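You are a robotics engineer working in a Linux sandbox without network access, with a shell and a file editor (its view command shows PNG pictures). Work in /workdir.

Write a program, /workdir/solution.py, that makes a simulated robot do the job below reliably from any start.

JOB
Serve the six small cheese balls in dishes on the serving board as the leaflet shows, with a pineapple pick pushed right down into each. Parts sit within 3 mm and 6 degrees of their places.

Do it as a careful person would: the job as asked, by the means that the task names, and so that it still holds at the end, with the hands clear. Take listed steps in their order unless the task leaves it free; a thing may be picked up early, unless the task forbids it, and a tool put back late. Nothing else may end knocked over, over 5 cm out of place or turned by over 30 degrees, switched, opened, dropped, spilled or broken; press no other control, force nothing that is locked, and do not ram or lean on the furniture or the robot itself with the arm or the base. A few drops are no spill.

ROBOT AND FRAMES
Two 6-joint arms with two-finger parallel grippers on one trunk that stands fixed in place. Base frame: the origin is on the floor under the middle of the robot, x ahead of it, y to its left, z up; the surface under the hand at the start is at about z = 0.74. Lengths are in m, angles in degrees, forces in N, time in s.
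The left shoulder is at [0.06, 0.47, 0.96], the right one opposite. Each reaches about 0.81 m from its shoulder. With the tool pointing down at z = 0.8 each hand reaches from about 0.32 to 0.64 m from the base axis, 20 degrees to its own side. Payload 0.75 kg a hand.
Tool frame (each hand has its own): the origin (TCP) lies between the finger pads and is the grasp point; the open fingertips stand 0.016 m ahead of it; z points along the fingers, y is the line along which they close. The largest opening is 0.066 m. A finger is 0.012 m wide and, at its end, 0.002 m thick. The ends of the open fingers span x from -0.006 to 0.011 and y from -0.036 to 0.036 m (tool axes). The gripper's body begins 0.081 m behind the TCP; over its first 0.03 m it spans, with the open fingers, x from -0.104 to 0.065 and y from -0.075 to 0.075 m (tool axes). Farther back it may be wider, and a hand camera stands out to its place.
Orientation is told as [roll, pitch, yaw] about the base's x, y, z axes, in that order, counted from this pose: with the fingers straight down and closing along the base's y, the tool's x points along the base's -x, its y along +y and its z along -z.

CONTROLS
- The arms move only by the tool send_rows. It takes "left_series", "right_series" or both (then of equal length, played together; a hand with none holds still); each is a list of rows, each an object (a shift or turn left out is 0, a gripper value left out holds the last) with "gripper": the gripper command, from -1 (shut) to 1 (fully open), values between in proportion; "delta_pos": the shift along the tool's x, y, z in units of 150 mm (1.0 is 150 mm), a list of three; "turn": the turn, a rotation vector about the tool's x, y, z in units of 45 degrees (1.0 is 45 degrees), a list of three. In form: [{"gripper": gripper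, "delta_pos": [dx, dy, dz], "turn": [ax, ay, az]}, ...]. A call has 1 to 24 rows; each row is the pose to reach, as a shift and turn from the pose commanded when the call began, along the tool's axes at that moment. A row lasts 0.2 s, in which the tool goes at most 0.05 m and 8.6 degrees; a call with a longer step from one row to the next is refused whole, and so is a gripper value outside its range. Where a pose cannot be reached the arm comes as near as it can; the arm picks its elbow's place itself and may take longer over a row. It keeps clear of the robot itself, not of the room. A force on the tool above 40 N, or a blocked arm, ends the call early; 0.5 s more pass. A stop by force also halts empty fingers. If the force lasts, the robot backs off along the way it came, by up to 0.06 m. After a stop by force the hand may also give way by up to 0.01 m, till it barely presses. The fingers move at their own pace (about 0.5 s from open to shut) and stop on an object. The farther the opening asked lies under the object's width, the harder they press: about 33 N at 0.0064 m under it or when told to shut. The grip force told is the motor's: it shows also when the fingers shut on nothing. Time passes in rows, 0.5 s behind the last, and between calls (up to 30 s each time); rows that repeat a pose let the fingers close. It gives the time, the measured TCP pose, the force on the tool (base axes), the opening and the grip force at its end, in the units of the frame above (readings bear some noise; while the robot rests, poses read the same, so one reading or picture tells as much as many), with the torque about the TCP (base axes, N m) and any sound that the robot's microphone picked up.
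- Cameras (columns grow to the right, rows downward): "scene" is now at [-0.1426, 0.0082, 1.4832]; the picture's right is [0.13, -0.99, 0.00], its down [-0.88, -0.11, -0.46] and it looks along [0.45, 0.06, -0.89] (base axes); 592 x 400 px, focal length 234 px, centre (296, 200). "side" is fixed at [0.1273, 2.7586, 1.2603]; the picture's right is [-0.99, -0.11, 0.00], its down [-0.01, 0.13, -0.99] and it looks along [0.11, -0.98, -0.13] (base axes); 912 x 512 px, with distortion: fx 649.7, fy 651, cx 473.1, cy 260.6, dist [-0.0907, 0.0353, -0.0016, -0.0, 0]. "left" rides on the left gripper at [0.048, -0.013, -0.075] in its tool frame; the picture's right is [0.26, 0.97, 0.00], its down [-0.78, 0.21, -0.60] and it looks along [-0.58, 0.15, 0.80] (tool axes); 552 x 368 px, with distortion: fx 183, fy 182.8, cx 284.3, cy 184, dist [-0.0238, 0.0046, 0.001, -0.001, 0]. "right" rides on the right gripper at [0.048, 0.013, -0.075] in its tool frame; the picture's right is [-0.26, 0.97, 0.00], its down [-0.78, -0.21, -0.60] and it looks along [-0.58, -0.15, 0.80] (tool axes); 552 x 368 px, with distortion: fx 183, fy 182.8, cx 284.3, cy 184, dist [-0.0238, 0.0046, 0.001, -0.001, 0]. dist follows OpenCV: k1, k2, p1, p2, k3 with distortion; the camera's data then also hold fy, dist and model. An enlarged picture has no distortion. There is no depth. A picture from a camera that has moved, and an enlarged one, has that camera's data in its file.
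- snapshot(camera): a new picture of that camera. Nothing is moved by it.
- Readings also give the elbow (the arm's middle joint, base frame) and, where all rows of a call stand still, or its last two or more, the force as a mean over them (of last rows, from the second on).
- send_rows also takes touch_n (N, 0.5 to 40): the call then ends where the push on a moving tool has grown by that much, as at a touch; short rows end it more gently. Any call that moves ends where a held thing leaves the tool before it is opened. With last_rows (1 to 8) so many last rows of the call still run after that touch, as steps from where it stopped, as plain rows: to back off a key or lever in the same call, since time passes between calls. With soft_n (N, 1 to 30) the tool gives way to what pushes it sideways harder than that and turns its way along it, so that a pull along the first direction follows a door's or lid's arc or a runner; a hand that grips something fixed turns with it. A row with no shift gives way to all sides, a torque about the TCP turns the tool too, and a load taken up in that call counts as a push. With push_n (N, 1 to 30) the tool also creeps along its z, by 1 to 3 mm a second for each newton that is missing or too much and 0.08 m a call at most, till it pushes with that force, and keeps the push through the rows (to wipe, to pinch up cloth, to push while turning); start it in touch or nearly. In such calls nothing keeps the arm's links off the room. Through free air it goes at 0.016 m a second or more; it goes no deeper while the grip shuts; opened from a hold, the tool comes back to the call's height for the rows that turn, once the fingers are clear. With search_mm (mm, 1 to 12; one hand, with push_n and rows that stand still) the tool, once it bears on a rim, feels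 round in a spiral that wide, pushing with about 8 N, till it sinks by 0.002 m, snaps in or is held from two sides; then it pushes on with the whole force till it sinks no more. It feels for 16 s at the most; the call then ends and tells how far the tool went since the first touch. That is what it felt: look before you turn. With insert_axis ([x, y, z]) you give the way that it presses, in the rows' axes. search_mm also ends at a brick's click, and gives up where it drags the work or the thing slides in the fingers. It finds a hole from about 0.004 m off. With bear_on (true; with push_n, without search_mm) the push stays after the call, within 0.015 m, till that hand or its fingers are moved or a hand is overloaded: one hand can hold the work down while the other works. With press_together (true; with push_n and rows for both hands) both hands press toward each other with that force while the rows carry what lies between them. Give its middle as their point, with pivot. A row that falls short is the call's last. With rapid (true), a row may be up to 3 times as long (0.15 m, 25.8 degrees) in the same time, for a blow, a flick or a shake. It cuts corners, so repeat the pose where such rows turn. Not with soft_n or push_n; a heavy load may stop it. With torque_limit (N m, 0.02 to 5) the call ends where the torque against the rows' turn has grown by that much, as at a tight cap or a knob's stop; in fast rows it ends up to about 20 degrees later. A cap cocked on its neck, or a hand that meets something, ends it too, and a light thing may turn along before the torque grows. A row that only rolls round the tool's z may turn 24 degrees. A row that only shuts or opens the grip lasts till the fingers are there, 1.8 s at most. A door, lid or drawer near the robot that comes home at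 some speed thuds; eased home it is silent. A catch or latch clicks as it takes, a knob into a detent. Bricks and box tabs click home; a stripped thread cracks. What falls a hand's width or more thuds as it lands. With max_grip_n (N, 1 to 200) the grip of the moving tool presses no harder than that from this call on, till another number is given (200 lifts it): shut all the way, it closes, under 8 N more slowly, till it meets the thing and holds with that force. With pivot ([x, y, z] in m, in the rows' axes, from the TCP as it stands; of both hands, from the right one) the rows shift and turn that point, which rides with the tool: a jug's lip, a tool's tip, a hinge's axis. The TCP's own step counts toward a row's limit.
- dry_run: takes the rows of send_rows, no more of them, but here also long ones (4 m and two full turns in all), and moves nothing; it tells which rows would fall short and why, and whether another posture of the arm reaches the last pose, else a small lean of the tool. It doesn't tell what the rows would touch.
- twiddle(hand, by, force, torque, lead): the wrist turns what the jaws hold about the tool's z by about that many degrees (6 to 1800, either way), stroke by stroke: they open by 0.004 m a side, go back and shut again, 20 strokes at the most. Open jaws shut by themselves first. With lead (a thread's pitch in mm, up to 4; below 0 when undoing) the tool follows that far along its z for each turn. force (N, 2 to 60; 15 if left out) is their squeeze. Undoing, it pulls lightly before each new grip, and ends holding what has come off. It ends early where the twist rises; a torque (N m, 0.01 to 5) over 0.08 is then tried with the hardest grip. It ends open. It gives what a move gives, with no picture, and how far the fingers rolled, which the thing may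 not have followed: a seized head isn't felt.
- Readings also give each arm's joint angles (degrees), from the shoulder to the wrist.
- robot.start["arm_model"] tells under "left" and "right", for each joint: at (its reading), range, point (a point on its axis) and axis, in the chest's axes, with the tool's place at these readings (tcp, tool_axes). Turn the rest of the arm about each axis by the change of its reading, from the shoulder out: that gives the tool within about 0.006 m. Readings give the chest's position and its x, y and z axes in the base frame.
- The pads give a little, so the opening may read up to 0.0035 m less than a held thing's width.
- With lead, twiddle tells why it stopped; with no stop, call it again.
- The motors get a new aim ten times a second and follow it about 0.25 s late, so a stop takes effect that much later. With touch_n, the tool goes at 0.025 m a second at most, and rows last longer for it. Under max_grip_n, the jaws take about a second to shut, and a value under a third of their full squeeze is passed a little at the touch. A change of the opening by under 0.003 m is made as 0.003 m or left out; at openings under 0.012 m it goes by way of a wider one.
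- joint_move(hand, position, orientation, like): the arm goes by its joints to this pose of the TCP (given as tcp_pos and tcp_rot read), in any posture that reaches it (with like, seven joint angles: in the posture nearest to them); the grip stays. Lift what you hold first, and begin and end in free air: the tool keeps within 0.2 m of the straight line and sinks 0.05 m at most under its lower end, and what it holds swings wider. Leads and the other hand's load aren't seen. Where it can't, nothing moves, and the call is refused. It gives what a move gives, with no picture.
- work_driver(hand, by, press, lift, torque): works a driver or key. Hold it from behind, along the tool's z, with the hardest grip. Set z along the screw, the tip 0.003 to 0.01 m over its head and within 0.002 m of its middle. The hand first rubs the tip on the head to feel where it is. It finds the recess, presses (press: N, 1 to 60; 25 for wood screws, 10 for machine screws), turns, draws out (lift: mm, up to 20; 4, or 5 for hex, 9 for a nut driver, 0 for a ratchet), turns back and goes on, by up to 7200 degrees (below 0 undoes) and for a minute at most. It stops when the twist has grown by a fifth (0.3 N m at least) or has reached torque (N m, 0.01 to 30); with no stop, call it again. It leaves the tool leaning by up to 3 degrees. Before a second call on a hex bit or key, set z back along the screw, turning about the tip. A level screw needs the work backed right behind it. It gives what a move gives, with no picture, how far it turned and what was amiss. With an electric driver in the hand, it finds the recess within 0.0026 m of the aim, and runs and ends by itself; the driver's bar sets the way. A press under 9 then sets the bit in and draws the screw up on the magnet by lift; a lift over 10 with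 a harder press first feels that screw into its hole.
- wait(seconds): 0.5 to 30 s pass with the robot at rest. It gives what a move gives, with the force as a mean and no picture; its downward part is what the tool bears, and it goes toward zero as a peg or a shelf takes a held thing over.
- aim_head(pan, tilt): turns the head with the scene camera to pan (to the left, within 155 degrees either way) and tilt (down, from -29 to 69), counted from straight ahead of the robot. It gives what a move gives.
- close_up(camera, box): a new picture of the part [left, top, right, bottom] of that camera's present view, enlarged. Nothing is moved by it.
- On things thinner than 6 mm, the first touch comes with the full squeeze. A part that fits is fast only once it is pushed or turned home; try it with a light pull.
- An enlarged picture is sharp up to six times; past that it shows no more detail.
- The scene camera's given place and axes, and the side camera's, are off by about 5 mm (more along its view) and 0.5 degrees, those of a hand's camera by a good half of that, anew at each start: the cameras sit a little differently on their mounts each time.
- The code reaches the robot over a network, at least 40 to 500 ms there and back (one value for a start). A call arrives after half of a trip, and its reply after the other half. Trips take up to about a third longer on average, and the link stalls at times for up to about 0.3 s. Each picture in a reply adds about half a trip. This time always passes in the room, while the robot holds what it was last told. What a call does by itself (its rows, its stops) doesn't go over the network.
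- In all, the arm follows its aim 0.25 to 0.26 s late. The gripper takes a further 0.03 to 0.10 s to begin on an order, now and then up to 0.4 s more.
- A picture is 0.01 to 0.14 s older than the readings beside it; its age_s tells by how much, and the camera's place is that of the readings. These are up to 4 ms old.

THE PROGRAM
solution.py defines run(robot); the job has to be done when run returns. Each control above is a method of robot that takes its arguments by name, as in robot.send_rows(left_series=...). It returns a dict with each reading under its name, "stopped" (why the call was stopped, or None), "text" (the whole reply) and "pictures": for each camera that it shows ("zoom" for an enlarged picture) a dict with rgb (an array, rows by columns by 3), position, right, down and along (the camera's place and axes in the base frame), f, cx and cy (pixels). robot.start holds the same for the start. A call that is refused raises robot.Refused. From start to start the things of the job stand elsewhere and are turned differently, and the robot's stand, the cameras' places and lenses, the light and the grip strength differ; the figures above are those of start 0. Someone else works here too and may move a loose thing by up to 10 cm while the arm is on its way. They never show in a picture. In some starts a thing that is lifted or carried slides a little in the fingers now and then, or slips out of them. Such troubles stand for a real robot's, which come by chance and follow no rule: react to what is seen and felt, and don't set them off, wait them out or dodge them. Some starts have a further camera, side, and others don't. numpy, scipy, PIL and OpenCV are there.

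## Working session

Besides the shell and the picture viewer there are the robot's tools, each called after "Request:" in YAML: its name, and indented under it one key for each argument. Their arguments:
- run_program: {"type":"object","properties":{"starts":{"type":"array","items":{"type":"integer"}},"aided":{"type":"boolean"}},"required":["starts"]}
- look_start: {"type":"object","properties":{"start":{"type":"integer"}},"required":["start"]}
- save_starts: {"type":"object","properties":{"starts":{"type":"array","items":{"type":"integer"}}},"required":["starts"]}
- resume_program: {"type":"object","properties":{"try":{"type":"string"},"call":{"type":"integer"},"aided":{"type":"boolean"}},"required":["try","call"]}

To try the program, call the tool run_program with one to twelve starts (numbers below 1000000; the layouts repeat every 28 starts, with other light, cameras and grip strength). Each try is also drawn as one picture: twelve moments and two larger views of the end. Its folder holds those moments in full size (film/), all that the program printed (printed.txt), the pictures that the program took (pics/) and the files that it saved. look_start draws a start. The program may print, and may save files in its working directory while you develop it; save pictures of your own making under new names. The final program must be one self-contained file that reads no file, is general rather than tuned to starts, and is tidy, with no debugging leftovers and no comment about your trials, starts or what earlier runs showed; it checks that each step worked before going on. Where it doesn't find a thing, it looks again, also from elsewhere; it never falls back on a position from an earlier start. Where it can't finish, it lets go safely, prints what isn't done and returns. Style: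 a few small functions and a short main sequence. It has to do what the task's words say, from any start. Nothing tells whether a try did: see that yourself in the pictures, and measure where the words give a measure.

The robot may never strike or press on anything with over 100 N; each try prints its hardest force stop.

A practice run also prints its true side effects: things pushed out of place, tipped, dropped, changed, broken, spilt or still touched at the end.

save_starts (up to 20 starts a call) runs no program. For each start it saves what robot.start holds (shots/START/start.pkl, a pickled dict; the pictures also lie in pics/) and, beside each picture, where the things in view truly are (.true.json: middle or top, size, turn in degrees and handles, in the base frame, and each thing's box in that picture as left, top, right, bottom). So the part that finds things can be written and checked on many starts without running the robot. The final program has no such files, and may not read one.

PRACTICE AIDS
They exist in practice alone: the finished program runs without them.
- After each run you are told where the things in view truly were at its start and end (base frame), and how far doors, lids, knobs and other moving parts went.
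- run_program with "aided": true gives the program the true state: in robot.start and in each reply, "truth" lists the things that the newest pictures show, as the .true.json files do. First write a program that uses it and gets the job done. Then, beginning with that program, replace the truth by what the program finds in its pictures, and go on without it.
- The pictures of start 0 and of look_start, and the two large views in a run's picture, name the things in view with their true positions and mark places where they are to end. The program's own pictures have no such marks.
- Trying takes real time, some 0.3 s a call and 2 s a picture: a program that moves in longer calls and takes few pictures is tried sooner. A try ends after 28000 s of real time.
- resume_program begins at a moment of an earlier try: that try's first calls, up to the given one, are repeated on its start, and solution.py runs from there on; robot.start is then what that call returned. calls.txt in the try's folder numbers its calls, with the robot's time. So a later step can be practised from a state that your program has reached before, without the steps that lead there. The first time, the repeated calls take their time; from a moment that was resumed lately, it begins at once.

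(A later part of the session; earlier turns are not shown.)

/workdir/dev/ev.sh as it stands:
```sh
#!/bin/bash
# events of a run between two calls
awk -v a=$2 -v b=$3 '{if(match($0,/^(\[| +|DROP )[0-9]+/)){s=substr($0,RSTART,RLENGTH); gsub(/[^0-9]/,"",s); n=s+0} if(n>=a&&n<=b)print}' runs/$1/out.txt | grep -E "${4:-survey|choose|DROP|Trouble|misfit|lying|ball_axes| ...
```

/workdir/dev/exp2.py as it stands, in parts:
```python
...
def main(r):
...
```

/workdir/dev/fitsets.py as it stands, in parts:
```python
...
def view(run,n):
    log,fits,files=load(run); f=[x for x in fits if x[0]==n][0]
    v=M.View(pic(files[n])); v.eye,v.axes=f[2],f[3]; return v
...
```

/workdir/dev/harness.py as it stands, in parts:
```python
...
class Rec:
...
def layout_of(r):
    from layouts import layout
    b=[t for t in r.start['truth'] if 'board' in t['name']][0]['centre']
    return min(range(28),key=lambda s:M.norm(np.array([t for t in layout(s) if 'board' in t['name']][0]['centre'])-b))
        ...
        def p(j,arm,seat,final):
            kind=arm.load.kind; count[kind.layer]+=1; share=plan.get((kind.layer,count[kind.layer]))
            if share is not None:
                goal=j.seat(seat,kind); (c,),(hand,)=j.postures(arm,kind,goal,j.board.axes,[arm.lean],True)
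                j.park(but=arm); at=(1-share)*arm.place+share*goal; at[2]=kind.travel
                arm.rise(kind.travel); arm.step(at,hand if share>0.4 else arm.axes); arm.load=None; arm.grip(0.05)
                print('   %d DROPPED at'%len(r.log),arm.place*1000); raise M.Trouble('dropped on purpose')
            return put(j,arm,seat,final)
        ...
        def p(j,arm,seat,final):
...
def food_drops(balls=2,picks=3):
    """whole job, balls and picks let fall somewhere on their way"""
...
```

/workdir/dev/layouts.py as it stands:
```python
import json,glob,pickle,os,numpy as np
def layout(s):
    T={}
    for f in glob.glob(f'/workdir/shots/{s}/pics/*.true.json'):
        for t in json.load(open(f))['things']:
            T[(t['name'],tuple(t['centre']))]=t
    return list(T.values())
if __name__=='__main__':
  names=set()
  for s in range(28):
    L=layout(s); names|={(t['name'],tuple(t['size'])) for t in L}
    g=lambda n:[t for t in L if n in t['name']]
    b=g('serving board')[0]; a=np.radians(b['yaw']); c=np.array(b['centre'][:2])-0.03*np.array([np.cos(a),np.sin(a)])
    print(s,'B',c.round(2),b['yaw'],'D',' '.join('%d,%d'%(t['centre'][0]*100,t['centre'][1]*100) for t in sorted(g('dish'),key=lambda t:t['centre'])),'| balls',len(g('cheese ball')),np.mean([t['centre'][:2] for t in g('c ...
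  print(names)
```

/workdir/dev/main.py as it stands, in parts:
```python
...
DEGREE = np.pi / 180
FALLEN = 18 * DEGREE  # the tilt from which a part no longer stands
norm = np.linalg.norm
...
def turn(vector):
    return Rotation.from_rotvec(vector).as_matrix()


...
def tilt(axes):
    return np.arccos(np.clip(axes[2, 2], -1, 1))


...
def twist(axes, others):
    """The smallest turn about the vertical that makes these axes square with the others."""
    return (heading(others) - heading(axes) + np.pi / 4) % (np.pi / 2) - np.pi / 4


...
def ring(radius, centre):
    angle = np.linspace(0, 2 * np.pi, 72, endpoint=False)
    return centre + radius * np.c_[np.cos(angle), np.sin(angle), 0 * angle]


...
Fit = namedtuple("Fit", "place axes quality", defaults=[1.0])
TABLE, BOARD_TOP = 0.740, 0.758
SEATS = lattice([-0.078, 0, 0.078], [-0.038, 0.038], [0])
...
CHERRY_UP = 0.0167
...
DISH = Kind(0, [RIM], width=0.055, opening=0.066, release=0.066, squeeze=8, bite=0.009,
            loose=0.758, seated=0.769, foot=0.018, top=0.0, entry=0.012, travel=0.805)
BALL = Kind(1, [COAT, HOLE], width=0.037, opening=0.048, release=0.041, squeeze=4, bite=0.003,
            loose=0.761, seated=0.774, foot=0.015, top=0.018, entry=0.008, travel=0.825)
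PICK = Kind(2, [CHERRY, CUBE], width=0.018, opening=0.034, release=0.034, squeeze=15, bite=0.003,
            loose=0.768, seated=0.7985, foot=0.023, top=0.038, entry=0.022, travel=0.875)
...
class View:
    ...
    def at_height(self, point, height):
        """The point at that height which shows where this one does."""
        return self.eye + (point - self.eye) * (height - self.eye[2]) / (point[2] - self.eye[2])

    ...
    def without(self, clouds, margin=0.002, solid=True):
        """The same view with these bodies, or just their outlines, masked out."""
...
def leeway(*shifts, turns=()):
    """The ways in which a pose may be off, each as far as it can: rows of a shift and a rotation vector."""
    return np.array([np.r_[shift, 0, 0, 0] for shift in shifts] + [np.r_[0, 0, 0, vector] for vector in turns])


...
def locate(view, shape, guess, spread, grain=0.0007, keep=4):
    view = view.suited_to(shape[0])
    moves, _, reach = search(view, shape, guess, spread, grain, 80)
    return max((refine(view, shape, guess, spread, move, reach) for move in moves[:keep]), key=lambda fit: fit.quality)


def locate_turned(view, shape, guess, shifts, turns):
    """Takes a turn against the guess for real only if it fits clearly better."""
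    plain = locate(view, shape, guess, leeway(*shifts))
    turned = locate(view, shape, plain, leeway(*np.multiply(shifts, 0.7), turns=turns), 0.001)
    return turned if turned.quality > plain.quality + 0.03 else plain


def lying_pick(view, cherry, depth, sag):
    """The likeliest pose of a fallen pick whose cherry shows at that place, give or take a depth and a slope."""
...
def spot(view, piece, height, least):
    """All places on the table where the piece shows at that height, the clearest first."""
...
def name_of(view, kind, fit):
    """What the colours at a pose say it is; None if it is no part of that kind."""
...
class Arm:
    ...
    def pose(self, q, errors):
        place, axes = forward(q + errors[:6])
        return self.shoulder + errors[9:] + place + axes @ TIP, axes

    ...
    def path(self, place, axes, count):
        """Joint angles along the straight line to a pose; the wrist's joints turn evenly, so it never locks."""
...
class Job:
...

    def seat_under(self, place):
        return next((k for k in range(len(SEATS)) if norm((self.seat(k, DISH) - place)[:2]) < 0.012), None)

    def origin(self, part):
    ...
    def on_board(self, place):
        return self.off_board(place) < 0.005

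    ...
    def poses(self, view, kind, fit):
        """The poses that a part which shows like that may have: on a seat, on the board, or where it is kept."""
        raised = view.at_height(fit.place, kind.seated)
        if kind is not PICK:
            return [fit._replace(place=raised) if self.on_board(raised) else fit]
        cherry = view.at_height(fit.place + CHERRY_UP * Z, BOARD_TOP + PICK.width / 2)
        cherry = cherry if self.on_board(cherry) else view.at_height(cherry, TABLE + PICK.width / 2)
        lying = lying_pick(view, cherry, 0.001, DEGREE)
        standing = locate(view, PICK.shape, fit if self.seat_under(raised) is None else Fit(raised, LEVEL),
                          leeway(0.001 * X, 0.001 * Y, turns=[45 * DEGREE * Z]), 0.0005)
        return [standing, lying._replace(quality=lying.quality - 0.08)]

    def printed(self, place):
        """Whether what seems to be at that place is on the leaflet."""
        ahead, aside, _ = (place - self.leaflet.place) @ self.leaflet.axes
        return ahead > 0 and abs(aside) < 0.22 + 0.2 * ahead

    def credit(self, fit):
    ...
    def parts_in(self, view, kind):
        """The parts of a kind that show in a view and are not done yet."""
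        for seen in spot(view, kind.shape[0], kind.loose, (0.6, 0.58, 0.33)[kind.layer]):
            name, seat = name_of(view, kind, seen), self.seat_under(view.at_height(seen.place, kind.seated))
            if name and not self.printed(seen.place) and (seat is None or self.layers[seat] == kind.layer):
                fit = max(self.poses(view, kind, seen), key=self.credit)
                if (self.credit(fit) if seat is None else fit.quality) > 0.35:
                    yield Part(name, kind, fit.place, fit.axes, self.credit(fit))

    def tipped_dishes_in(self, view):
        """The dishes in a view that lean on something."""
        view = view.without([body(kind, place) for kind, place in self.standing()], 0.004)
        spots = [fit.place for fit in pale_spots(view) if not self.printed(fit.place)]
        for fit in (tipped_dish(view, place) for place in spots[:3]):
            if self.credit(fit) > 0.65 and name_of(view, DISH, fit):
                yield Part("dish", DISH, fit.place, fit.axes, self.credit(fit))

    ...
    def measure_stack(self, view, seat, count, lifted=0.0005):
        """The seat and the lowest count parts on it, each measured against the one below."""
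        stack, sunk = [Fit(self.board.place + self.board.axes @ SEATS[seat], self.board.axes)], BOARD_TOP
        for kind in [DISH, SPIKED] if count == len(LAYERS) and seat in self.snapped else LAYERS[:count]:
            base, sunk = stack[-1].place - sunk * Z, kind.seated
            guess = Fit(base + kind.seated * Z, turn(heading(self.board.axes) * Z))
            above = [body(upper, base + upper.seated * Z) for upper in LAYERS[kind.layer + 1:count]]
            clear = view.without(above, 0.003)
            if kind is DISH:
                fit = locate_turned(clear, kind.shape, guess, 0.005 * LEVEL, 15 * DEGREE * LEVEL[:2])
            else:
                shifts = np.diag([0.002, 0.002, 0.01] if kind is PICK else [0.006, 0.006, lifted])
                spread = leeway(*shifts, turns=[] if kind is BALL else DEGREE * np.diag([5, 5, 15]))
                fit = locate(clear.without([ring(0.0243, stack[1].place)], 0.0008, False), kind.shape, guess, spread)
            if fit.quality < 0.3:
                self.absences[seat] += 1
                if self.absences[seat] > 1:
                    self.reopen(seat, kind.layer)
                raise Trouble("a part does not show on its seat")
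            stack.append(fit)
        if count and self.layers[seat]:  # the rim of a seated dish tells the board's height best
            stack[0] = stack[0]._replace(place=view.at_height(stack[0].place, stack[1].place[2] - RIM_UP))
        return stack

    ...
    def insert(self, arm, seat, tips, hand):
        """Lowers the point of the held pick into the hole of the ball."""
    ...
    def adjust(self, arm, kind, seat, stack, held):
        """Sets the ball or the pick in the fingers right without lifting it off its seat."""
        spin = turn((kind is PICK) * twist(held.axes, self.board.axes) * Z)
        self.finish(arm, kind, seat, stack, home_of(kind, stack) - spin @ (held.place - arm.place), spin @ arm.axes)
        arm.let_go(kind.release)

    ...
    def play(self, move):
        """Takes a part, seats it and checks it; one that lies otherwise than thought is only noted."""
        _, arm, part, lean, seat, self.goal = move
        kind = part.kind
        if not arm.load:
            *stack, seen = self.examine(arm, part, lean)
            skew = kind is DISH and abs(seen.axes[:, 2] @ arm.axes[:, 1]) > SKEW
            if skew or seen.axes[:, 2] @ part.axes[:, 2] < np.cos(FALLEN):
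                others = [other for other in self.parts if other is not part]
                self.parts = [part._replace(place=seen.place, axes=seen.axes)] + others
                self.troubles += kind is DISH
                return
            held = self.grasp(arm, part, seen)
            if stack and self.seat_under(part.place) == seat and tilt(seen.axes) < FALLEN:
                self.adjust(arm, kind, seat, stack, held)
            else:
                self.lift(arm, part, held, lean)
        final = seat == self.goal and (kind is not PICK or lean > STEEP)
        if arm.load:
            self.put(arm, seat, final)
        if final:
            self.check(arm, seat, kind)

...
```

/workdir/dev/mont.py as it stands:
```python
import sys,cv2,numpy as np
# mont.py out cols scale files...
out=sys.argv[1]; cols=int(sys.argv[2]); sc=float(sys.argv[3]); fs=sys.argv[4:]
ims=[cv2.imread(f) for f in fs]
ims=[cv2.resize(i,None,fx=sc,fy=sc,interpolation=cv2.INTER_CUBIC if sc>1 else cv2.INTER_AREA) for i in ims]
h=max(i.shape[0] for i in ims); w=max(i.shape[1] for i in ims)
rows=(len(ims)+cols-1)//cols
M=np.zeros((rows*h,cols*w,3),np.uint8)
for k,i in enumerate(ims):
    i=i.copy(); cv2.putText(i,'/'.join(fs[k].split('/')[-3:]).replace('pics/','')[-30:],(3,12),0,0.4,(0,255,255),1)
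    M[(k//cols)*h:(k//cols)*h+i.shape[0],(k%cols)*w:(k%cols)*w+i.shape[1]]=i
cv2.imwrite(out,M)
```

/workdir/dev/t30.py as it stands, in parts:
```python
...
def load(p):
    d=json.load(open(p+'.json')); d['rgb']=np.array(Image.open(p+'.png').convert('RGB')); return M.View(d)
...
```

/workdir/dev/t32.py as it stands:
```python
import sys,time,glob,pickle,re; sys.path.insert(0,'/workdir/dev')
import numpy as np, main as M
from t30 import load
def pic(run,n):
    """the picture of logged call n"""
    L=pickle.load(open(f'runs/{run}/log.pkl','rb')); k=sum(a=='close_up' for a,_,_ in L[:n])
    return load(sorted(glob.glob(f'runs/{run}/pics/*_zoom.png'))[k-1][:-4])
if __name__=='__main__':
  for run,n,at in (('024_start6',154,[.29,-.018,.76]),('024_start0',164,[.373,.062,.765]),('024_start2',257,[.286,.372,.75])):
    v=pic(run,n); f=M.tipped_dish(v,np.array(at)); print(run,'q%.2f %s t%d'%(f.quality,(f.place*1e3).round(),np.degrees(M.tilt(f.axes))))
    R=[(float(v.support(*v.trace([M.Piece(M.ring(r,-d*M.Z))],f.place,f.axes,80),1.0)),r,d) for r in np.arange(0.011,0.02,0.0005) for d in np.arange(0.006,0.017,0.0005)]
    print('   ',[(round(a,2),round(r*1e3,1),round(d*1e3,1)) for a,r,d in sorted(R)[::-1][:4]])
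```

```bash
cd /workdir; grep -n DROP runs/026_start9/out.txt | cut -c1-100; dev/ev.sh 026_start9 700 2000 | tail -45; echo; grep -n DROP runs/026_start14/out.txt | cut -c1-100; dev/ev.sh 026_start14 700 2000 | tail -30
```

```text
218:DROP 290 chive ball at [382.5 -86.8 824.8]
339:DROP 427 chive ball at [340.  -21.3 825. ]
764:DROP 862 pick at [454.4 -42.8 875.1]
826:DROP 922 pick at [ 540.8 -234.5  875.2]
[931] survey pick(601,-178,768,75) pick_(599,-215,749,64)
[931] NO MOVE
 936 lying q0.34 [595 -196 750] tilt 84 az 26
! the pick is not where it was seen
[946] survey pick(601,-178,768,74) pick_(599,-215,749,39)
[946] NO MOVE
 951 lying q0.38 [591 -202 757] tilt 88 az 38
! the pick is not where it was seen
[961] survey pick(601,-178,768,74)
[961] right pick [601 -178 768] lean 25 seat 5 goal 5
! the hand does not get there
[980] survey pick(600,-179,768,75)
[980] right pick [601 -179 768] lean 30 seat 5 goal 5
 988 grip 1 -> 17 at [603 -179 768]
[1009] misfit 0.37 [3, 3, 2, 3, 2, 2]
[1017] survey pick_(604,-227,749,65)
[1017] NO MOVE
 1022 lying q0.25 [603 -209 743] tilt 81 az -58
! the pick is not where it was seen
[1032] survey pick_(604,-227,749,40)
[1032] NO MOVE
 1037 lying q0.19 [608 -206 746] tilt 88 az -43
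! the pick is not where it was seen
[1058] survey pick(425,108,768,37)
[1058] left pick [425 108 768] lean 25 seat 4 goal 4
! the pick is not where it was seen
[1097] survey pick_(591,-249,749,63) pick_(596,32,748,41)
[1097] NO MOVE
 1105 lying q0.11 [621 -221 753] tilt 95 az -117
! the pick is not where it was seen
[1138] survey pick_(596,32,748,38) pick_(591,-249,749,36)
[1138] NO MOVE
 1146 lying q0.13 [624 -218 749] tilt 94 az -116
! the pick is not where it was seen
[1179] survey pick_(596,32,748,38)
[1179] NO MOVE
! no hand can bring the pick to its seat
[1211] survey pick(585,-183,768,47)
[1211] right pick [585 -183 768] lean 25 seat 4 goal 4
! the pick is not where it was seen
! no pick is found
[1267] survey pick_(604,-227,749,65) pick_(596,28,749,53)
[1267] NO MOVE
 1272 lying q0.25 [604 -208 744] tilt 86 az -59
! the pick is not where it was seen

211:DROP 268 pecan ball at [ 324.4 -314.3  823.7]
492:DROP 571 pick at [ 330.3 -117.3  874.5]
697:DROP 836 pick at [ 447.7 -156.   874.5]
 881 grip 1 -> 24 at [410 -43 795]
! the fingers missed the pick
[891] survey pick(458,-152,768,72) pick(484,-330,768,70) pick(491,-374,768,70) pick(412,-45,798,55)
[891] right pick [412 -45 798] lean 25 seat 4 goal 4
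 900 grip 1 -> 24 at [410 -43 796]
! the fingers missed the pick
[910] survey pick(458,-152,768,73) pick(491,-374,768,72) pick(484,-330,768,72) pick(412,-45,798,32)
[910] right pick [412 -45 798] lean 25 seat 4 goal 4
 919 grip 1 -> 23 at [412 -44 797]
! the fingers missed the pick
[929] survey pick(492,-374,768,73) pick(458,-152,768,73) pick(484,-330,768,72)
[929] right pick [484 -330 768] lean 15 seat 4 goal 4
 937 grip 1 -> 17 at [481 -330 766]
! the part does not show between the fingers
[955] survey pick(492,-374,768,75) pick(458,-152,768,71)
[955] right pick [0 0 -2] lean 15 seat 4 goal 4
! the part does not show between the fingers
[976] survey pick(458,-152,768,73) pick(492,-375,768,65) pick_(508,-341,748,62)
[976] right pick FALLEN89 [508 -341 749] lean -45 seat 4 goal 4
 981 lying q0.19 [487 -365 755] tilt 92 az 5
! the pick is not where it was seen
[991] survey pick(458,-152,768,73) pick(492,-375,768,63) pick_(508,-341,748,37)
[991] right pick FALLEN89 [508 -341 749] lean -45 seat 4 goal 4
 996 lying q0.15 [500 -381 753] tilt 89 az 79
! the pick is not where it was seen
[1006] survey pick(458,-152,768,74) pick(493,-375,768,65)
[1006] right pick [458 -152 768] lean 20 seat 4 goal 4
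 1016 grip 1 -> 17 at [460 -153 767]
 1028 ball_axes tilt 41 az 49
! the part below has tipped
```

```bash
cd /workdir; python3 dev/mont.py pics/m.png 2 1 runs/026_start9/fits/0936.jpg runs/026_start9/fits/1022.jpg runs/026_start1/fits/1164.jpg runs/026_start5/fits/1182.jpg; grep -E '^   (936|1022) ' runs/026_start9/out.txt | cut -c1-200
```

```text
   936 cherry q0.33 d[-4.5 17.8  3.4] turn[0. 0. 0.] | true [ 604.  -171.   767.5] err [ -8.5 -26.9 -15.1] tilt 0 yaw -85.0
   936 lying q0.34 [ 595.2 -196.1  750.1] tilt 84 az 26
   1022 cherry q0.14 d[-6.2 -6.8 -2. ] turn[0. 0. 0.] | true [405.  -26.  797.5] err [ 193.1 -208.2  -50.5] tilt 0 yaw -10.0
   1022 lying q0.25 [ 603.2 -209.6  743.7] tilt 81 az -58
```

View /workdir/pics/m.png

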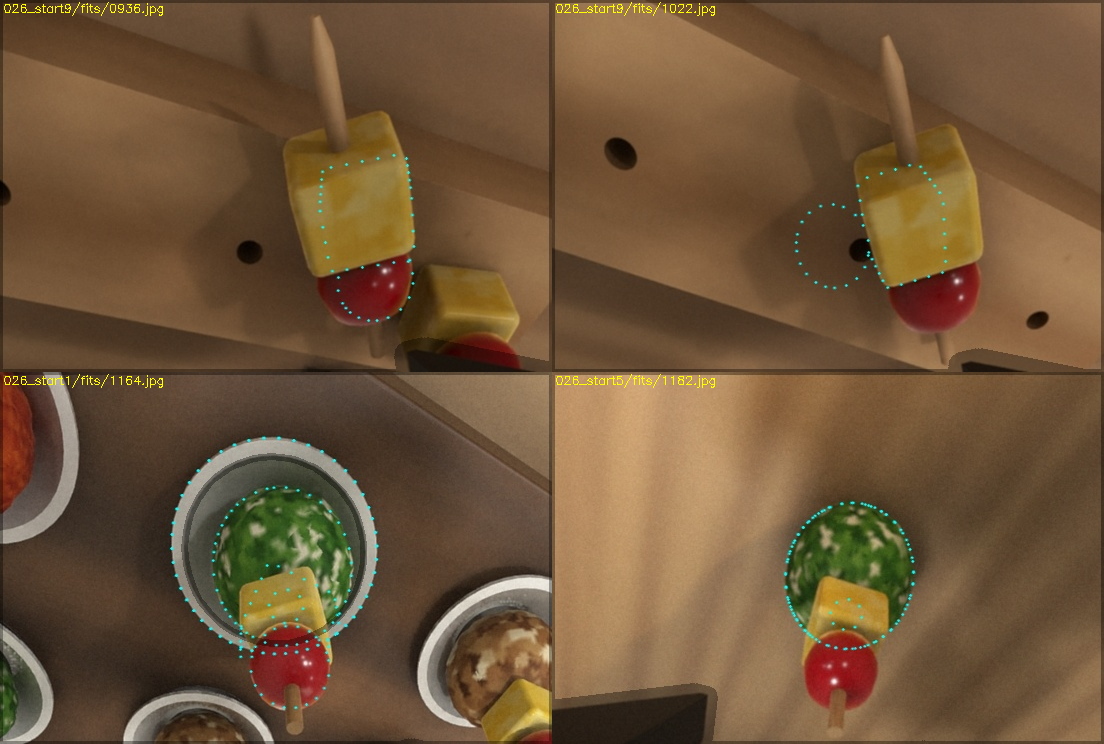

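```bash
cd /workdir; grep -n DROP runs/026_start7/out.txt | cut -c1-100; dev/ev.sh 026_start7 150 620 | head -50; echo; grep -n DROP runs/026_start19/out.txt | cut -c1-100; dev/ev.sh 026_start19 150 2000 'survey|DROP|Trouble' | head -40
```

```text
172:DROP 230 pecan ball at [ 289.3 -201.2  824.1]
411:DROP 518 chive ball at [ 367.7 -229.1  823.8]
830:DROP 959 pick at [ 472.7 -315.9  873.2]
929:DROP 1056 pick at [ 481.9 -279.4  872.5]
1120:DROP 1255 pick at [ 434.2 -238.4  874.7]
[160] misfit 0.10 [1, 0, 0, 1, 1, 1]
[160] left dish [217 174 758] lean 35 seat 2 goal 2
 168 grip 1 -> 54 at [210 176 752]
[184] misfit 2.30 [1, 1, 0, 1, 1, 1]
[184] left dish [335 -4 769] lean 20 seat 2 goal 2
 192 grip 1 -> 53 at [337 -4 763]
[209] misfit 0.53 [1, 1, 0, 1, 1, 1]
[217] survey papri(251,-340,761,97) pecan(278,-277,761,93) papri(225,-403,761,88) chive(344,-305,761,87) chive(317,-368,761,86) pe
[217] right pecan ball [278 -277 761] lean 25 seat 0 goal 0
 226 grip 1 -> 35 at [278 -276 758]
DROP 230 pecan ball at [289 -201 824]
[240] survey papri(251,-340,761,97) papri(225,-403,761,88) chive(343,-305,761,86) chive(317,-368,761,86) pecan(291,-431,761,80)
[240] right pecan ball [291 -431 761] lean 15 seat 0 goal 0
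 250 grip 1 -> 35 at [291 -429 756]
! stopped in row 12 (right hand): the held thing left the tool; the commanded pose is now the measured one
[263] survey papri(228,-338,761,96) pecan(281,-339,761,94) papri(225,-403,761,88) chive(343,-305,761,86) chive(340,-382,761,82)
[263] right pecan ball [281 -339 761] lean 20 seat 0 goal 0
 271 grip 1 -> 36 at [279 -337 757]
[300] misfit 0.98 [1, 1, 1, 1, 1, 1]
[300] left pecan ball [335 73 774] lean 20 seat 0 goal 0
 314 grip 1 -> 35 at [335 68 773]
[328] misfit 0.66 [1, 1, 1, 1, 1, 1]
[338] survey papri(228,-339,761,95) papri(225,-403,761,87) chive(343,-305,761,86) chive(340,-382,761,82) pecan(421,573,761,60)
[338] left pecan ball [421 573 761] lean 20 seat 3 goal 3
 343 ball_axes tilt 80 az -21
! the pecan ball is not where it was seen
[354] survey papri(228,-339,761,95) papri(225,-403,761,88) chive(343,-305,761,87) chive(340,-382,761,82) pecan(423,572,761,43)
[354] left pecan ball [423 572 761] lean 15 seat 3 goal 3
 359 ball_axes tilt 80 az -11
! the pecan ball is not where it was seen
[379] survey papri(228,-339,761,95) papri(225,-403,761,88) chive(343,-305,761,86) chive(340,-382,761,82) pecan(620,591,761,70)
[379] left pecan ball [620 591 761] lean 20 seat 3 goal 3
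 385 ball_axes tilt 80 az 58
! the pecan ball is not where it was seen
[406] survey papri(228,-339,761,95) papri(225,-403,761,88) chive(343,-305,761,86) chive(340,-382,761,82) pecan(667,612,761,76) pec
[406] left pecan ball [667 612 761] lean 30 seat 3 goal 3
 413 ball_axes tilt 80 az 40
! the pecan ball is not where it was seen
[440] survey papri(228,-339,761,95) papri(225,-403,761,87) chive(343,-305,761,86) chive(340,-382,761,82) pecan(323,73,774,67)
[440] right pecan ball [323 73 774] lean 25 seat 3 goal 3
 448 grip 1 -> 36 at [332 74 772]
[480] misfit 1.25 [2, 1, 1, 1, 1, 1]
[480] left pecan ball [411 -3 774] lean 25 seat 3 goal 3
 492 grip 1 -> 36 at [412 -9 772]
[498] misfit 0.39 [2, 1, 1, 1, 1, 1]
[498] right chive ball [344 -305 761] lean 20 seat 5 goal 5
 514 grip 1 -> 36 at [346 -307 756]
DROP 518 chive ball at [367 -229 823]
[528] survey papri(228,-339,761,96) papri(225,-403,761,88) chive(340,-382,761,81) chive(259,-165,761,77)
[528] right chive ball [340 -382 761] lean 20 seat 5 goal 5

184:DROP 259 pecan ball at [273.3 -89.9 824.4]
341:DROP 458 pecan ball at [267.3  26.9 825.6]
690:DROP 837 pick at [337.  -89.  874.5]
[212] survey dish(218,197,758,99)
[245] survey papri(294,-386,761,98) papri(306,-320,761,97) pecan(319,-254,761,95) chive(376,-332,761,91) chive(389,-266,761,89) pe
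DROP 259 pecan ball at [273 -89 824]
[270] survey papri(294,-386,761,98) papri(306,-320,761,97) chive(376,-332,761,90) chive(389,-267,761,89) pecan(364,-398,761,78)
[371] survey papri(294,-386,761,98) papri(306,-320,761,98) chive(376,-332,761,91) chive(389,-267,761,89) pecan(428,592,761,59)
! the pecan ball is not where it was seen
[388] survey papri(294,-386,761,98) papri(306,-320,761,97) chive(376,-332,761,90) chive(389,-267,761,88) pecan(435,600,761,58)
! the pecan ball is not where it was seen
[426] survey papri(294,-386,761,98) papri(306,-320,761,97) chive(376,-332,761,90) chive(389,-267,761,89) pecan(610,596,761,61)
! the pecan ball is not where it was seen
[443] survey papri(294,-386,761,98) papri(306,-320,761,97) chive(376,-332,761,90) chive(389,-267,761,89) pecan(240,9,774,59)
DROP 458 pecan ball at [267 26 825]
[469] survey papri(294,-386,761,98) papri(306,-320,761,97) chive(376,-332,761,90) chive(389,-267,761,88) pecan(291,46,774,81)
[824] survey pick(485,-162,768,75) pick(507,-294,768,71) pick(521,-381,768,70) pick(492,-206,768,69) pick(514,-338,768,69) pick(49
DROP 837 pick at [337 -89 874]
[847] survey pick(485,-162,768,76) pick(506,-294,768,73) pick(514,-338,768,71) pick(521,-382,768,71) pick(492,-206,768,69) pick_(2
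! the hand does not get there
[868] survey pick(485,-162,768,75) pick(506,-294,768,73) pick(521,-382,768,70) pick(492,-206,768,69) pick(514,-338,768,68) pick_(2
[895] survey pick(485,-162,768,76) pick_(494,232,749,75) pick(506,-294,768,73) pick(492,-206,768,70) pick(521,-382,768,70) pick(51
! a part does not show on its seat
[1028] survey pick(485,-162,768,76) pick(506,-294,768,74) pick(521,-381,768,72) pick(514,-338,768,67) pick(244,67,768,47)
! a part does not show on its seat
[1058] survey pecan(427,592,761,36)
! the pecan ball is not where it was seen
[1090] survey pecan(472,54,774,62)
! the pecan ball is not where it was seen
! no pecan ball is found
[1153] survey pecan(191,-91,761,59)
! no hand can bring the pecan ball to its seat
[1184] survey pecan(190,-90,761,58)
! no hand can bring the pecan ball to its seat
[1229] survey pecan(633,612,761,65)
! the pecan ball is not where it was seen
[1269] survey pecan(655,604,761,65)
! the pecan ball is not where it was seen
```

```bash
cd /workdir; cat > dev/t34.py <<'EOF'
import sys,glob,pickle; sys.path.insert(0,'/workdir/dev')
import numpy as np, main as M
from t30 import load
np.set_printoptions(suppress=True,precision=1,linewidth=170)
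for run in sys.argv[1:]:
    L=pickle.load(open(f'runs/{run}/log.pkl','rb')); F=pickle.load(open(f'runs/{run}/fits.pkl','rb'))
    P=sorted(glob.glob(f'runs/{run}/pics/*_zoom.png'),key=lambda p:int(p.split('/')[-1].split('_')[0])); out=[]
    for i,(n,name,eye,axes,gp,ga,spread,grain,f) in enumerate(F):
        if name=='cherry+' and len(spread)==6 and abs(spread[2,2]-0.01)<1e-9:
            k=sum(a=='close_up' for a,_,_ in L[:n]); v=load(P[k-1][:-4]); v.eye,v.axes=eye,axes
            dish=[g for g in F[:i] if g[0]==n and g[1]=='rim'][-1][-1]
            v=v.without([M.ring(0.0243,dish[0])],0.0008,False)
            fit=M.Fit(*f); t=M.locate_turned(v,M.PICK.shape,fit,0.002*M.LEVEL,[45*M.DEGREE*M.Z])
            out.append('%d q%.2f>%.2f y%.0f>%.0f d%.1f'%(n,fit.quality,t.quality,np.degrees(M.twist(ga,fit.axes)),np.degrees(M.twist(ga,t.axes)),1e3*M.norm(t.place-fit.place)))
    print(run,' | '.join(out))
EOF
python3 dev/t34.py 026_start1 026_start5 026_start14 023_start196 023_start205 023_start221 023_start209
```

```text
026_start1 799 q0.81>0.80 y17>17 d0.1 | 849 q0.79>0.79 y1>1 d0.0 | 914 q-0.09>-0.08 y-0>-0 d0.2 | 1164 q0.35>0.81 y-2>42 d0.4 | 1185 q0.36>0.83 y1>40 d0.2 | 1246 q0.38>0.77 y-4>38 d0.3 | 1267 q0.35>0.76 y4>38 d0.3
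026_start5 835 q0.79>0.79 y-1>-1 d0.1 | 942 q0.79>0.79 y-0>-0 d0.0 | 1036 q0.37>0.78 y-3>-29 d0.4 | 1057 q0.39>0.81 y-3>-31 d0.3 | 1078 q0.33>0.81 y-2>-27 d0.4
026_start14 533 q0.83>0.83 y0>0 d0.0 | 778 q0.81>0.80 y20>20 d0.0 | 878 q0.33>0.82 y1>-38 d0.1 | 897 q0.36>0.80 y-0>-34 d0.2 | 916 q0.37>0.81 y1>-33 d0.1Traceback (most recent call last):
  File "/workdir/dev/t34.py", line 6, in <module>
    L=pickle.load(open(f'runs/{run}/log.pkl','rb')); F=pickle.load(open(f'runs/{run}/fits.pkl','rb'))
                  ~~~~^^^^^^^^^^^^^^^^^^^^^^^^^^^^
FileNotFoundError: [Errno 2] No such file or directory: 'runs/023_start196/log.pkl'
```

```bash
cd /workdir; python3 - <<'EOF'
s=open('dev/main.py').read()
def rep(a,b):
    global s
    assert s.count(a)==1,(s.count(a),a); s=s.replace(a,b)
rep('''                fit = locate(clear.without([ring(0.0243, stack[1].place)], 0.0008, False), kind.shape, guess, spread)
''','''                clear = clear.without([ring(0.0243, stack[1].place)], 0.0008, False)
                fit = locate(clear, kind.shape, guess, spread)
            if kind is PICK:
                fit = locate_turned(clear, kind.shape, fit, 0.002 * LEVEL, [45 * DEGREE * Z])
''')
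rep('''            if stack and self.seat_under(part.place) == seat and tilt(seen.axes) < FALLEN:
                self.adjust(arm, kind, seat, stack, held)
''','''            turned = kind is PICK and seat not in self.snapped and abs(twist(seen.axes, self.board.axes)) > FALLEN
            if stack and self.seat_under(part.place) == seat and tilt(seen.axes) < FALLEN and not turned:
                self.adjust(arm, kind, seat, stack, held)
''')
rep('''        cherry = view.at_height(fit.place + CHERRY_UP * Z, BOARD_TOP + PICK.width / 2)
        cherry = cherry if self.on_board(cherry) else view.at_height(cherry, TABLE + PICK.width / 2)
        lying = lying_pick(view, cherry, 0.001, DEGREE)
        standing = locate(view, PICK.shape, fit if self.seat_under(raised) is None else Fit(raised, LEVEL),
                          leeway(0.001 * X, 0.001 * Y, turns=[45 * DEGREE * Z]), 0.0005)
        return [standing, lying._replace(quality=lying.quality - 0.08)]
''','''        low, high = (view.at_height(fit.place + CHERRY_UP * Z, floor + PICK.width / 2) for floor in (TABLE, BOARD_TOP))
        lying = [lying_pick(view, cherry, 0.001, DEGREE) for cherry in ([high] if self.on_board(high) else [low, high])]
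        poses = [pose._replace(quality=pose.quality - doubt) for pose, doubt in zip(lying, (0.08, 0.2))]
        seated = self.seat_under(raised) is not None
        if seated or not self.on_board(fit.place):
            spread = leeway(0.001 * X, 0.001 * Y, turns=[45 * DEGREE * Z])
            poses.append(locate(view, PICK.shape, Fit(raised, LEVEL) if seated else fit, spread, 0.0005))
        return poses
''')
rep('''        """The poses that a part which shows like that may have: on a seat, on the board, or where it is kept."""''',
'''        """The poses that a part which shows like that may have: on a seat, where it is kept, or where it fell."""''')
rep('''    def seat_under(self, place):
        return next((k for k in range(len(SEATS)) if norm((self.seat(k, DISH) - place)[:2]) < 0.012), None)
''','''    def seat_under(self, place, within=0.012):
        return next((k for k in range(len(SEATS)) if norm((self.seat(k, DISH) - place)[:2]) < within), None)
''')
rep('''            name, seat = name_of(view, kind, seen), self.seat_under(view.at_height(seen.place, kind.seated))
            if name and not self.printed(seen.place) and (seat is None or self.layers[seat] == kind.layer):
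''','''            name = name_of(view, kind, seen)
            seat = self.seat_under(view.at_height(seen.place, kind.seated), 0.025 if kind is BALL else 0.012)
            if name and not self.foreign(kind, seen.place) and (seat is None or self.layers[seat] == kind.layer):
''')
rep('''    def printed(self, place):
        """Whether what seems to be at that place is on the leaflet."""
        ahead, aside, _ = (place - self.leaflet.place) @ self.leaflet.axes
        return ahead > 0 and abs(aside) < 0.22 + 0.2 * ahead
''','''    def foreign(self, kind, place):
        """Whether what seems to be at that place is printed on the leaflet, or is food beyond the work place."""
        ahead, aside, _ = (place - self.leaflet.place) @ self.leaflet.axes
        return ahead > 0 and abs(aside) < 0.22 + 0.2 * ahead or kind is not DISH and abs(place[1]) > 0.555
''')
rep("if not self.printed(fit.place)]","if not self.foreign(DISH, fit.place)]")
open('dev/main.py','w').write(s)
EOF
awk 'length>120' dev/main.py; python3 - <<'EOF'
import sys; sys.path.insert(0,'/workdir/dev')
from layouts import layout
import numpy as np
for key in ('ball','pineapple','dish'):
    P=np.array([t['centre'] for s in range(28) for t in layout(s) if key in t['name']]); print(key,P.min(0),P.max(0))
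EOF
```

```text
ball [ 0.228 -0.427  0.762] [ 0.517 -0.138  0.762]
pineapple [ 0.458 -0.322  0.775] [ 0.651 -0.107  0.775]
dish [0.217 0.08  0.749] [0.779 0.514 0.749]
```

```bash
cd /workdir; cp dev/main.py dev/main_v7.py; cat > solution.py <<'EOF'
import sys; sys.path.insert(0,'/workdir/dev')
import harness
def run(robot): harness.run(robot, lambda M,r: harness.food_drops(2 if harness.layout_of(r) in (1,5,9,14) else 0, 3)(M,r))
EOF
python3 - <<'EOF'
import sys,time; sys.path.insert(0,'/workdir/dev')
import numpy as np, main as M, pickle
from t32 import pic
np.set_printoptions(suppress=True,precision=1,linewidth=170)
j=M.Job.__new__(M.Job); j.board=M.Fit(np.array([.4275,.0451,.758]),M.turn(-np.pi/2*M.Z)); j.leaflet=M.Fit(np.array([.70,0.02,.74]),M.LEVEL); j.mistaken=[]; j.layers=[2]*6
for run,n in (('026_start1',908),('026_start1',907),('026_start9',931)):
    t=time.time(); v=pic(run,n); print(run,[( (p.place*1e3).round().tolist(),round(np.degrees(M.tilt(p.axes))),round(float(p.quality),2)) for p in j.parts_in(v,M.PICK)],round(time.time()-t,1))
j.mistaken=[np.array([.599,-.215,.749])]
print([( (p.place*1e3).round().tolist(),round(np.degrees(M.tilt(p.axes))),round(float(p.quality),2)) for p in j.parts_in(v,M.PICK)])
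EOF
```

```text
026_start1 [] 1.8
026_start1 [] 2.4
026_start9 [] 0.3
[]
```

```bash
cd /workdir; python3 - <<'EOF'
import sys,time; sys.path.insert(0,'/workdir/dev')
import numpy as np, main as M, pickle
from t32 import pic
np.set_printoptions(suppress=True,precision=3,linewidth=170)
for run,n in (('026_start1',908),('026_start1',907),('026_start9',931)):
    v=pic(run,n); print(v.eye,v.f,v.rgb.shape,[(f.place,f.quality) for f in M.spot(v,M.CHERRY,0.768,0.33)][:3])
EOF
ls runs/026_start1/pics | wc -l; ls runs/026_start1/pics | tail -4
```

```text
[ 0.402 -0.122  0.842] 282.7 (372, 552, 3) [(array([0.479, 0.536, 0.768]), np.float32(0.86480606)), (array([0.394, 0.457, 0.768]), np.float32(0.57508665)), (array([0.486, 0.588, 0.768]), np.float32(0.5324099))]
[ 0.401 -0.124  0.857] 177.5 (372, 552, 3) [(array([0.483, 0.565, 0.768]), np.float32(0.8989975)), (array([0.485, 0.585, 0.768]), np.float32(0.8988844)), (array([0.782, 0.265, 0.768]), np.float32(0.5920364))]
[0.375 0.172 0.888] 608.9 (372, 552, 3) [(array([0.412, 0.069, 0.768]), np.float32(0.33406466))]
654
998_zoom.json
998_zoom.png
999_zoom.json
999_zoom.png
```

```bash
cd /workdir; sed -i "s|sorted(glob.glob(f'runs/{run}/pics/\*_zoom.png'))|sorted(glob.glob(f'runs/{run}/pics/*_zoom.png'),key=lambda p:int(p.split('/')[-1].split('_')[0]))|" dev/t32.py; python3 - <<'EOF'
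import sys,time; sys.path.insert(0,'/workdir/dev')
import numpy as np, main as M, pickle
from t32 import pic
np.set_printoptions(suppress=True,precision=1,linewidth=170)
j=M.Job.__new__(M.Job); j.board=M.Fit(np.array([.4275,.0451,.758]),M.turn(-np.pi/2*M.Z)); j.leaflet=M.Fit(np.array([.70,0.02,.74]),M.LEVEL); j.mistaken=[]; j.layers=[2]*6
for run,n in (('026_start1',908),('026_start1',907),('026_start9',931)):
    t=time.time(); v=pic(run,n); print(run,[( (p.place*1e3).round().tolist(),round(np.degrees(M.tilt(p.axes))),round(float(p.quality),2)) for p in j.parts_in(v,M.PICK)],round(time.time()-t,1))
j.mistaken=[np.array([.599,-.215,.749])]
print([( (p.place*1e3).round().tolist(),round(np.degrees(M.tilt(p.axes))),round(float(p.quality),2)) for p in j.parts_in(v,M.PICK)])
EOF
```

```text
026_start1 [([567.0, -260.0, 768.0], 0, 0.73), ([561.0, -215.0, 768.0], 0, 0.72), ([574.0, -304.0, 768.0], 0, 0.71)] 3.6
026_start1 [([465.0, 123.0, 798.0], 0, 0.78), ([391.0, 124.0, 798.0], 0, 0.73), ([640.0, 105.0, 749.0], 90, 0.7)] 3.7
026_start9 [([602.0, -178.0, 768.0], 0, 0.75), ([600.0, -216.0, 749.0], 90, 0.65), ([597.0, 28.0, 749.0], 90, 0.54)] 3.7
[([602.0, -178.0, 768.0], 0, 0.75), ([582.0, -211.0, 767.0], 90, 0.53), ([597.0, 28.0, 749.0], 90, 0.54)]
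```

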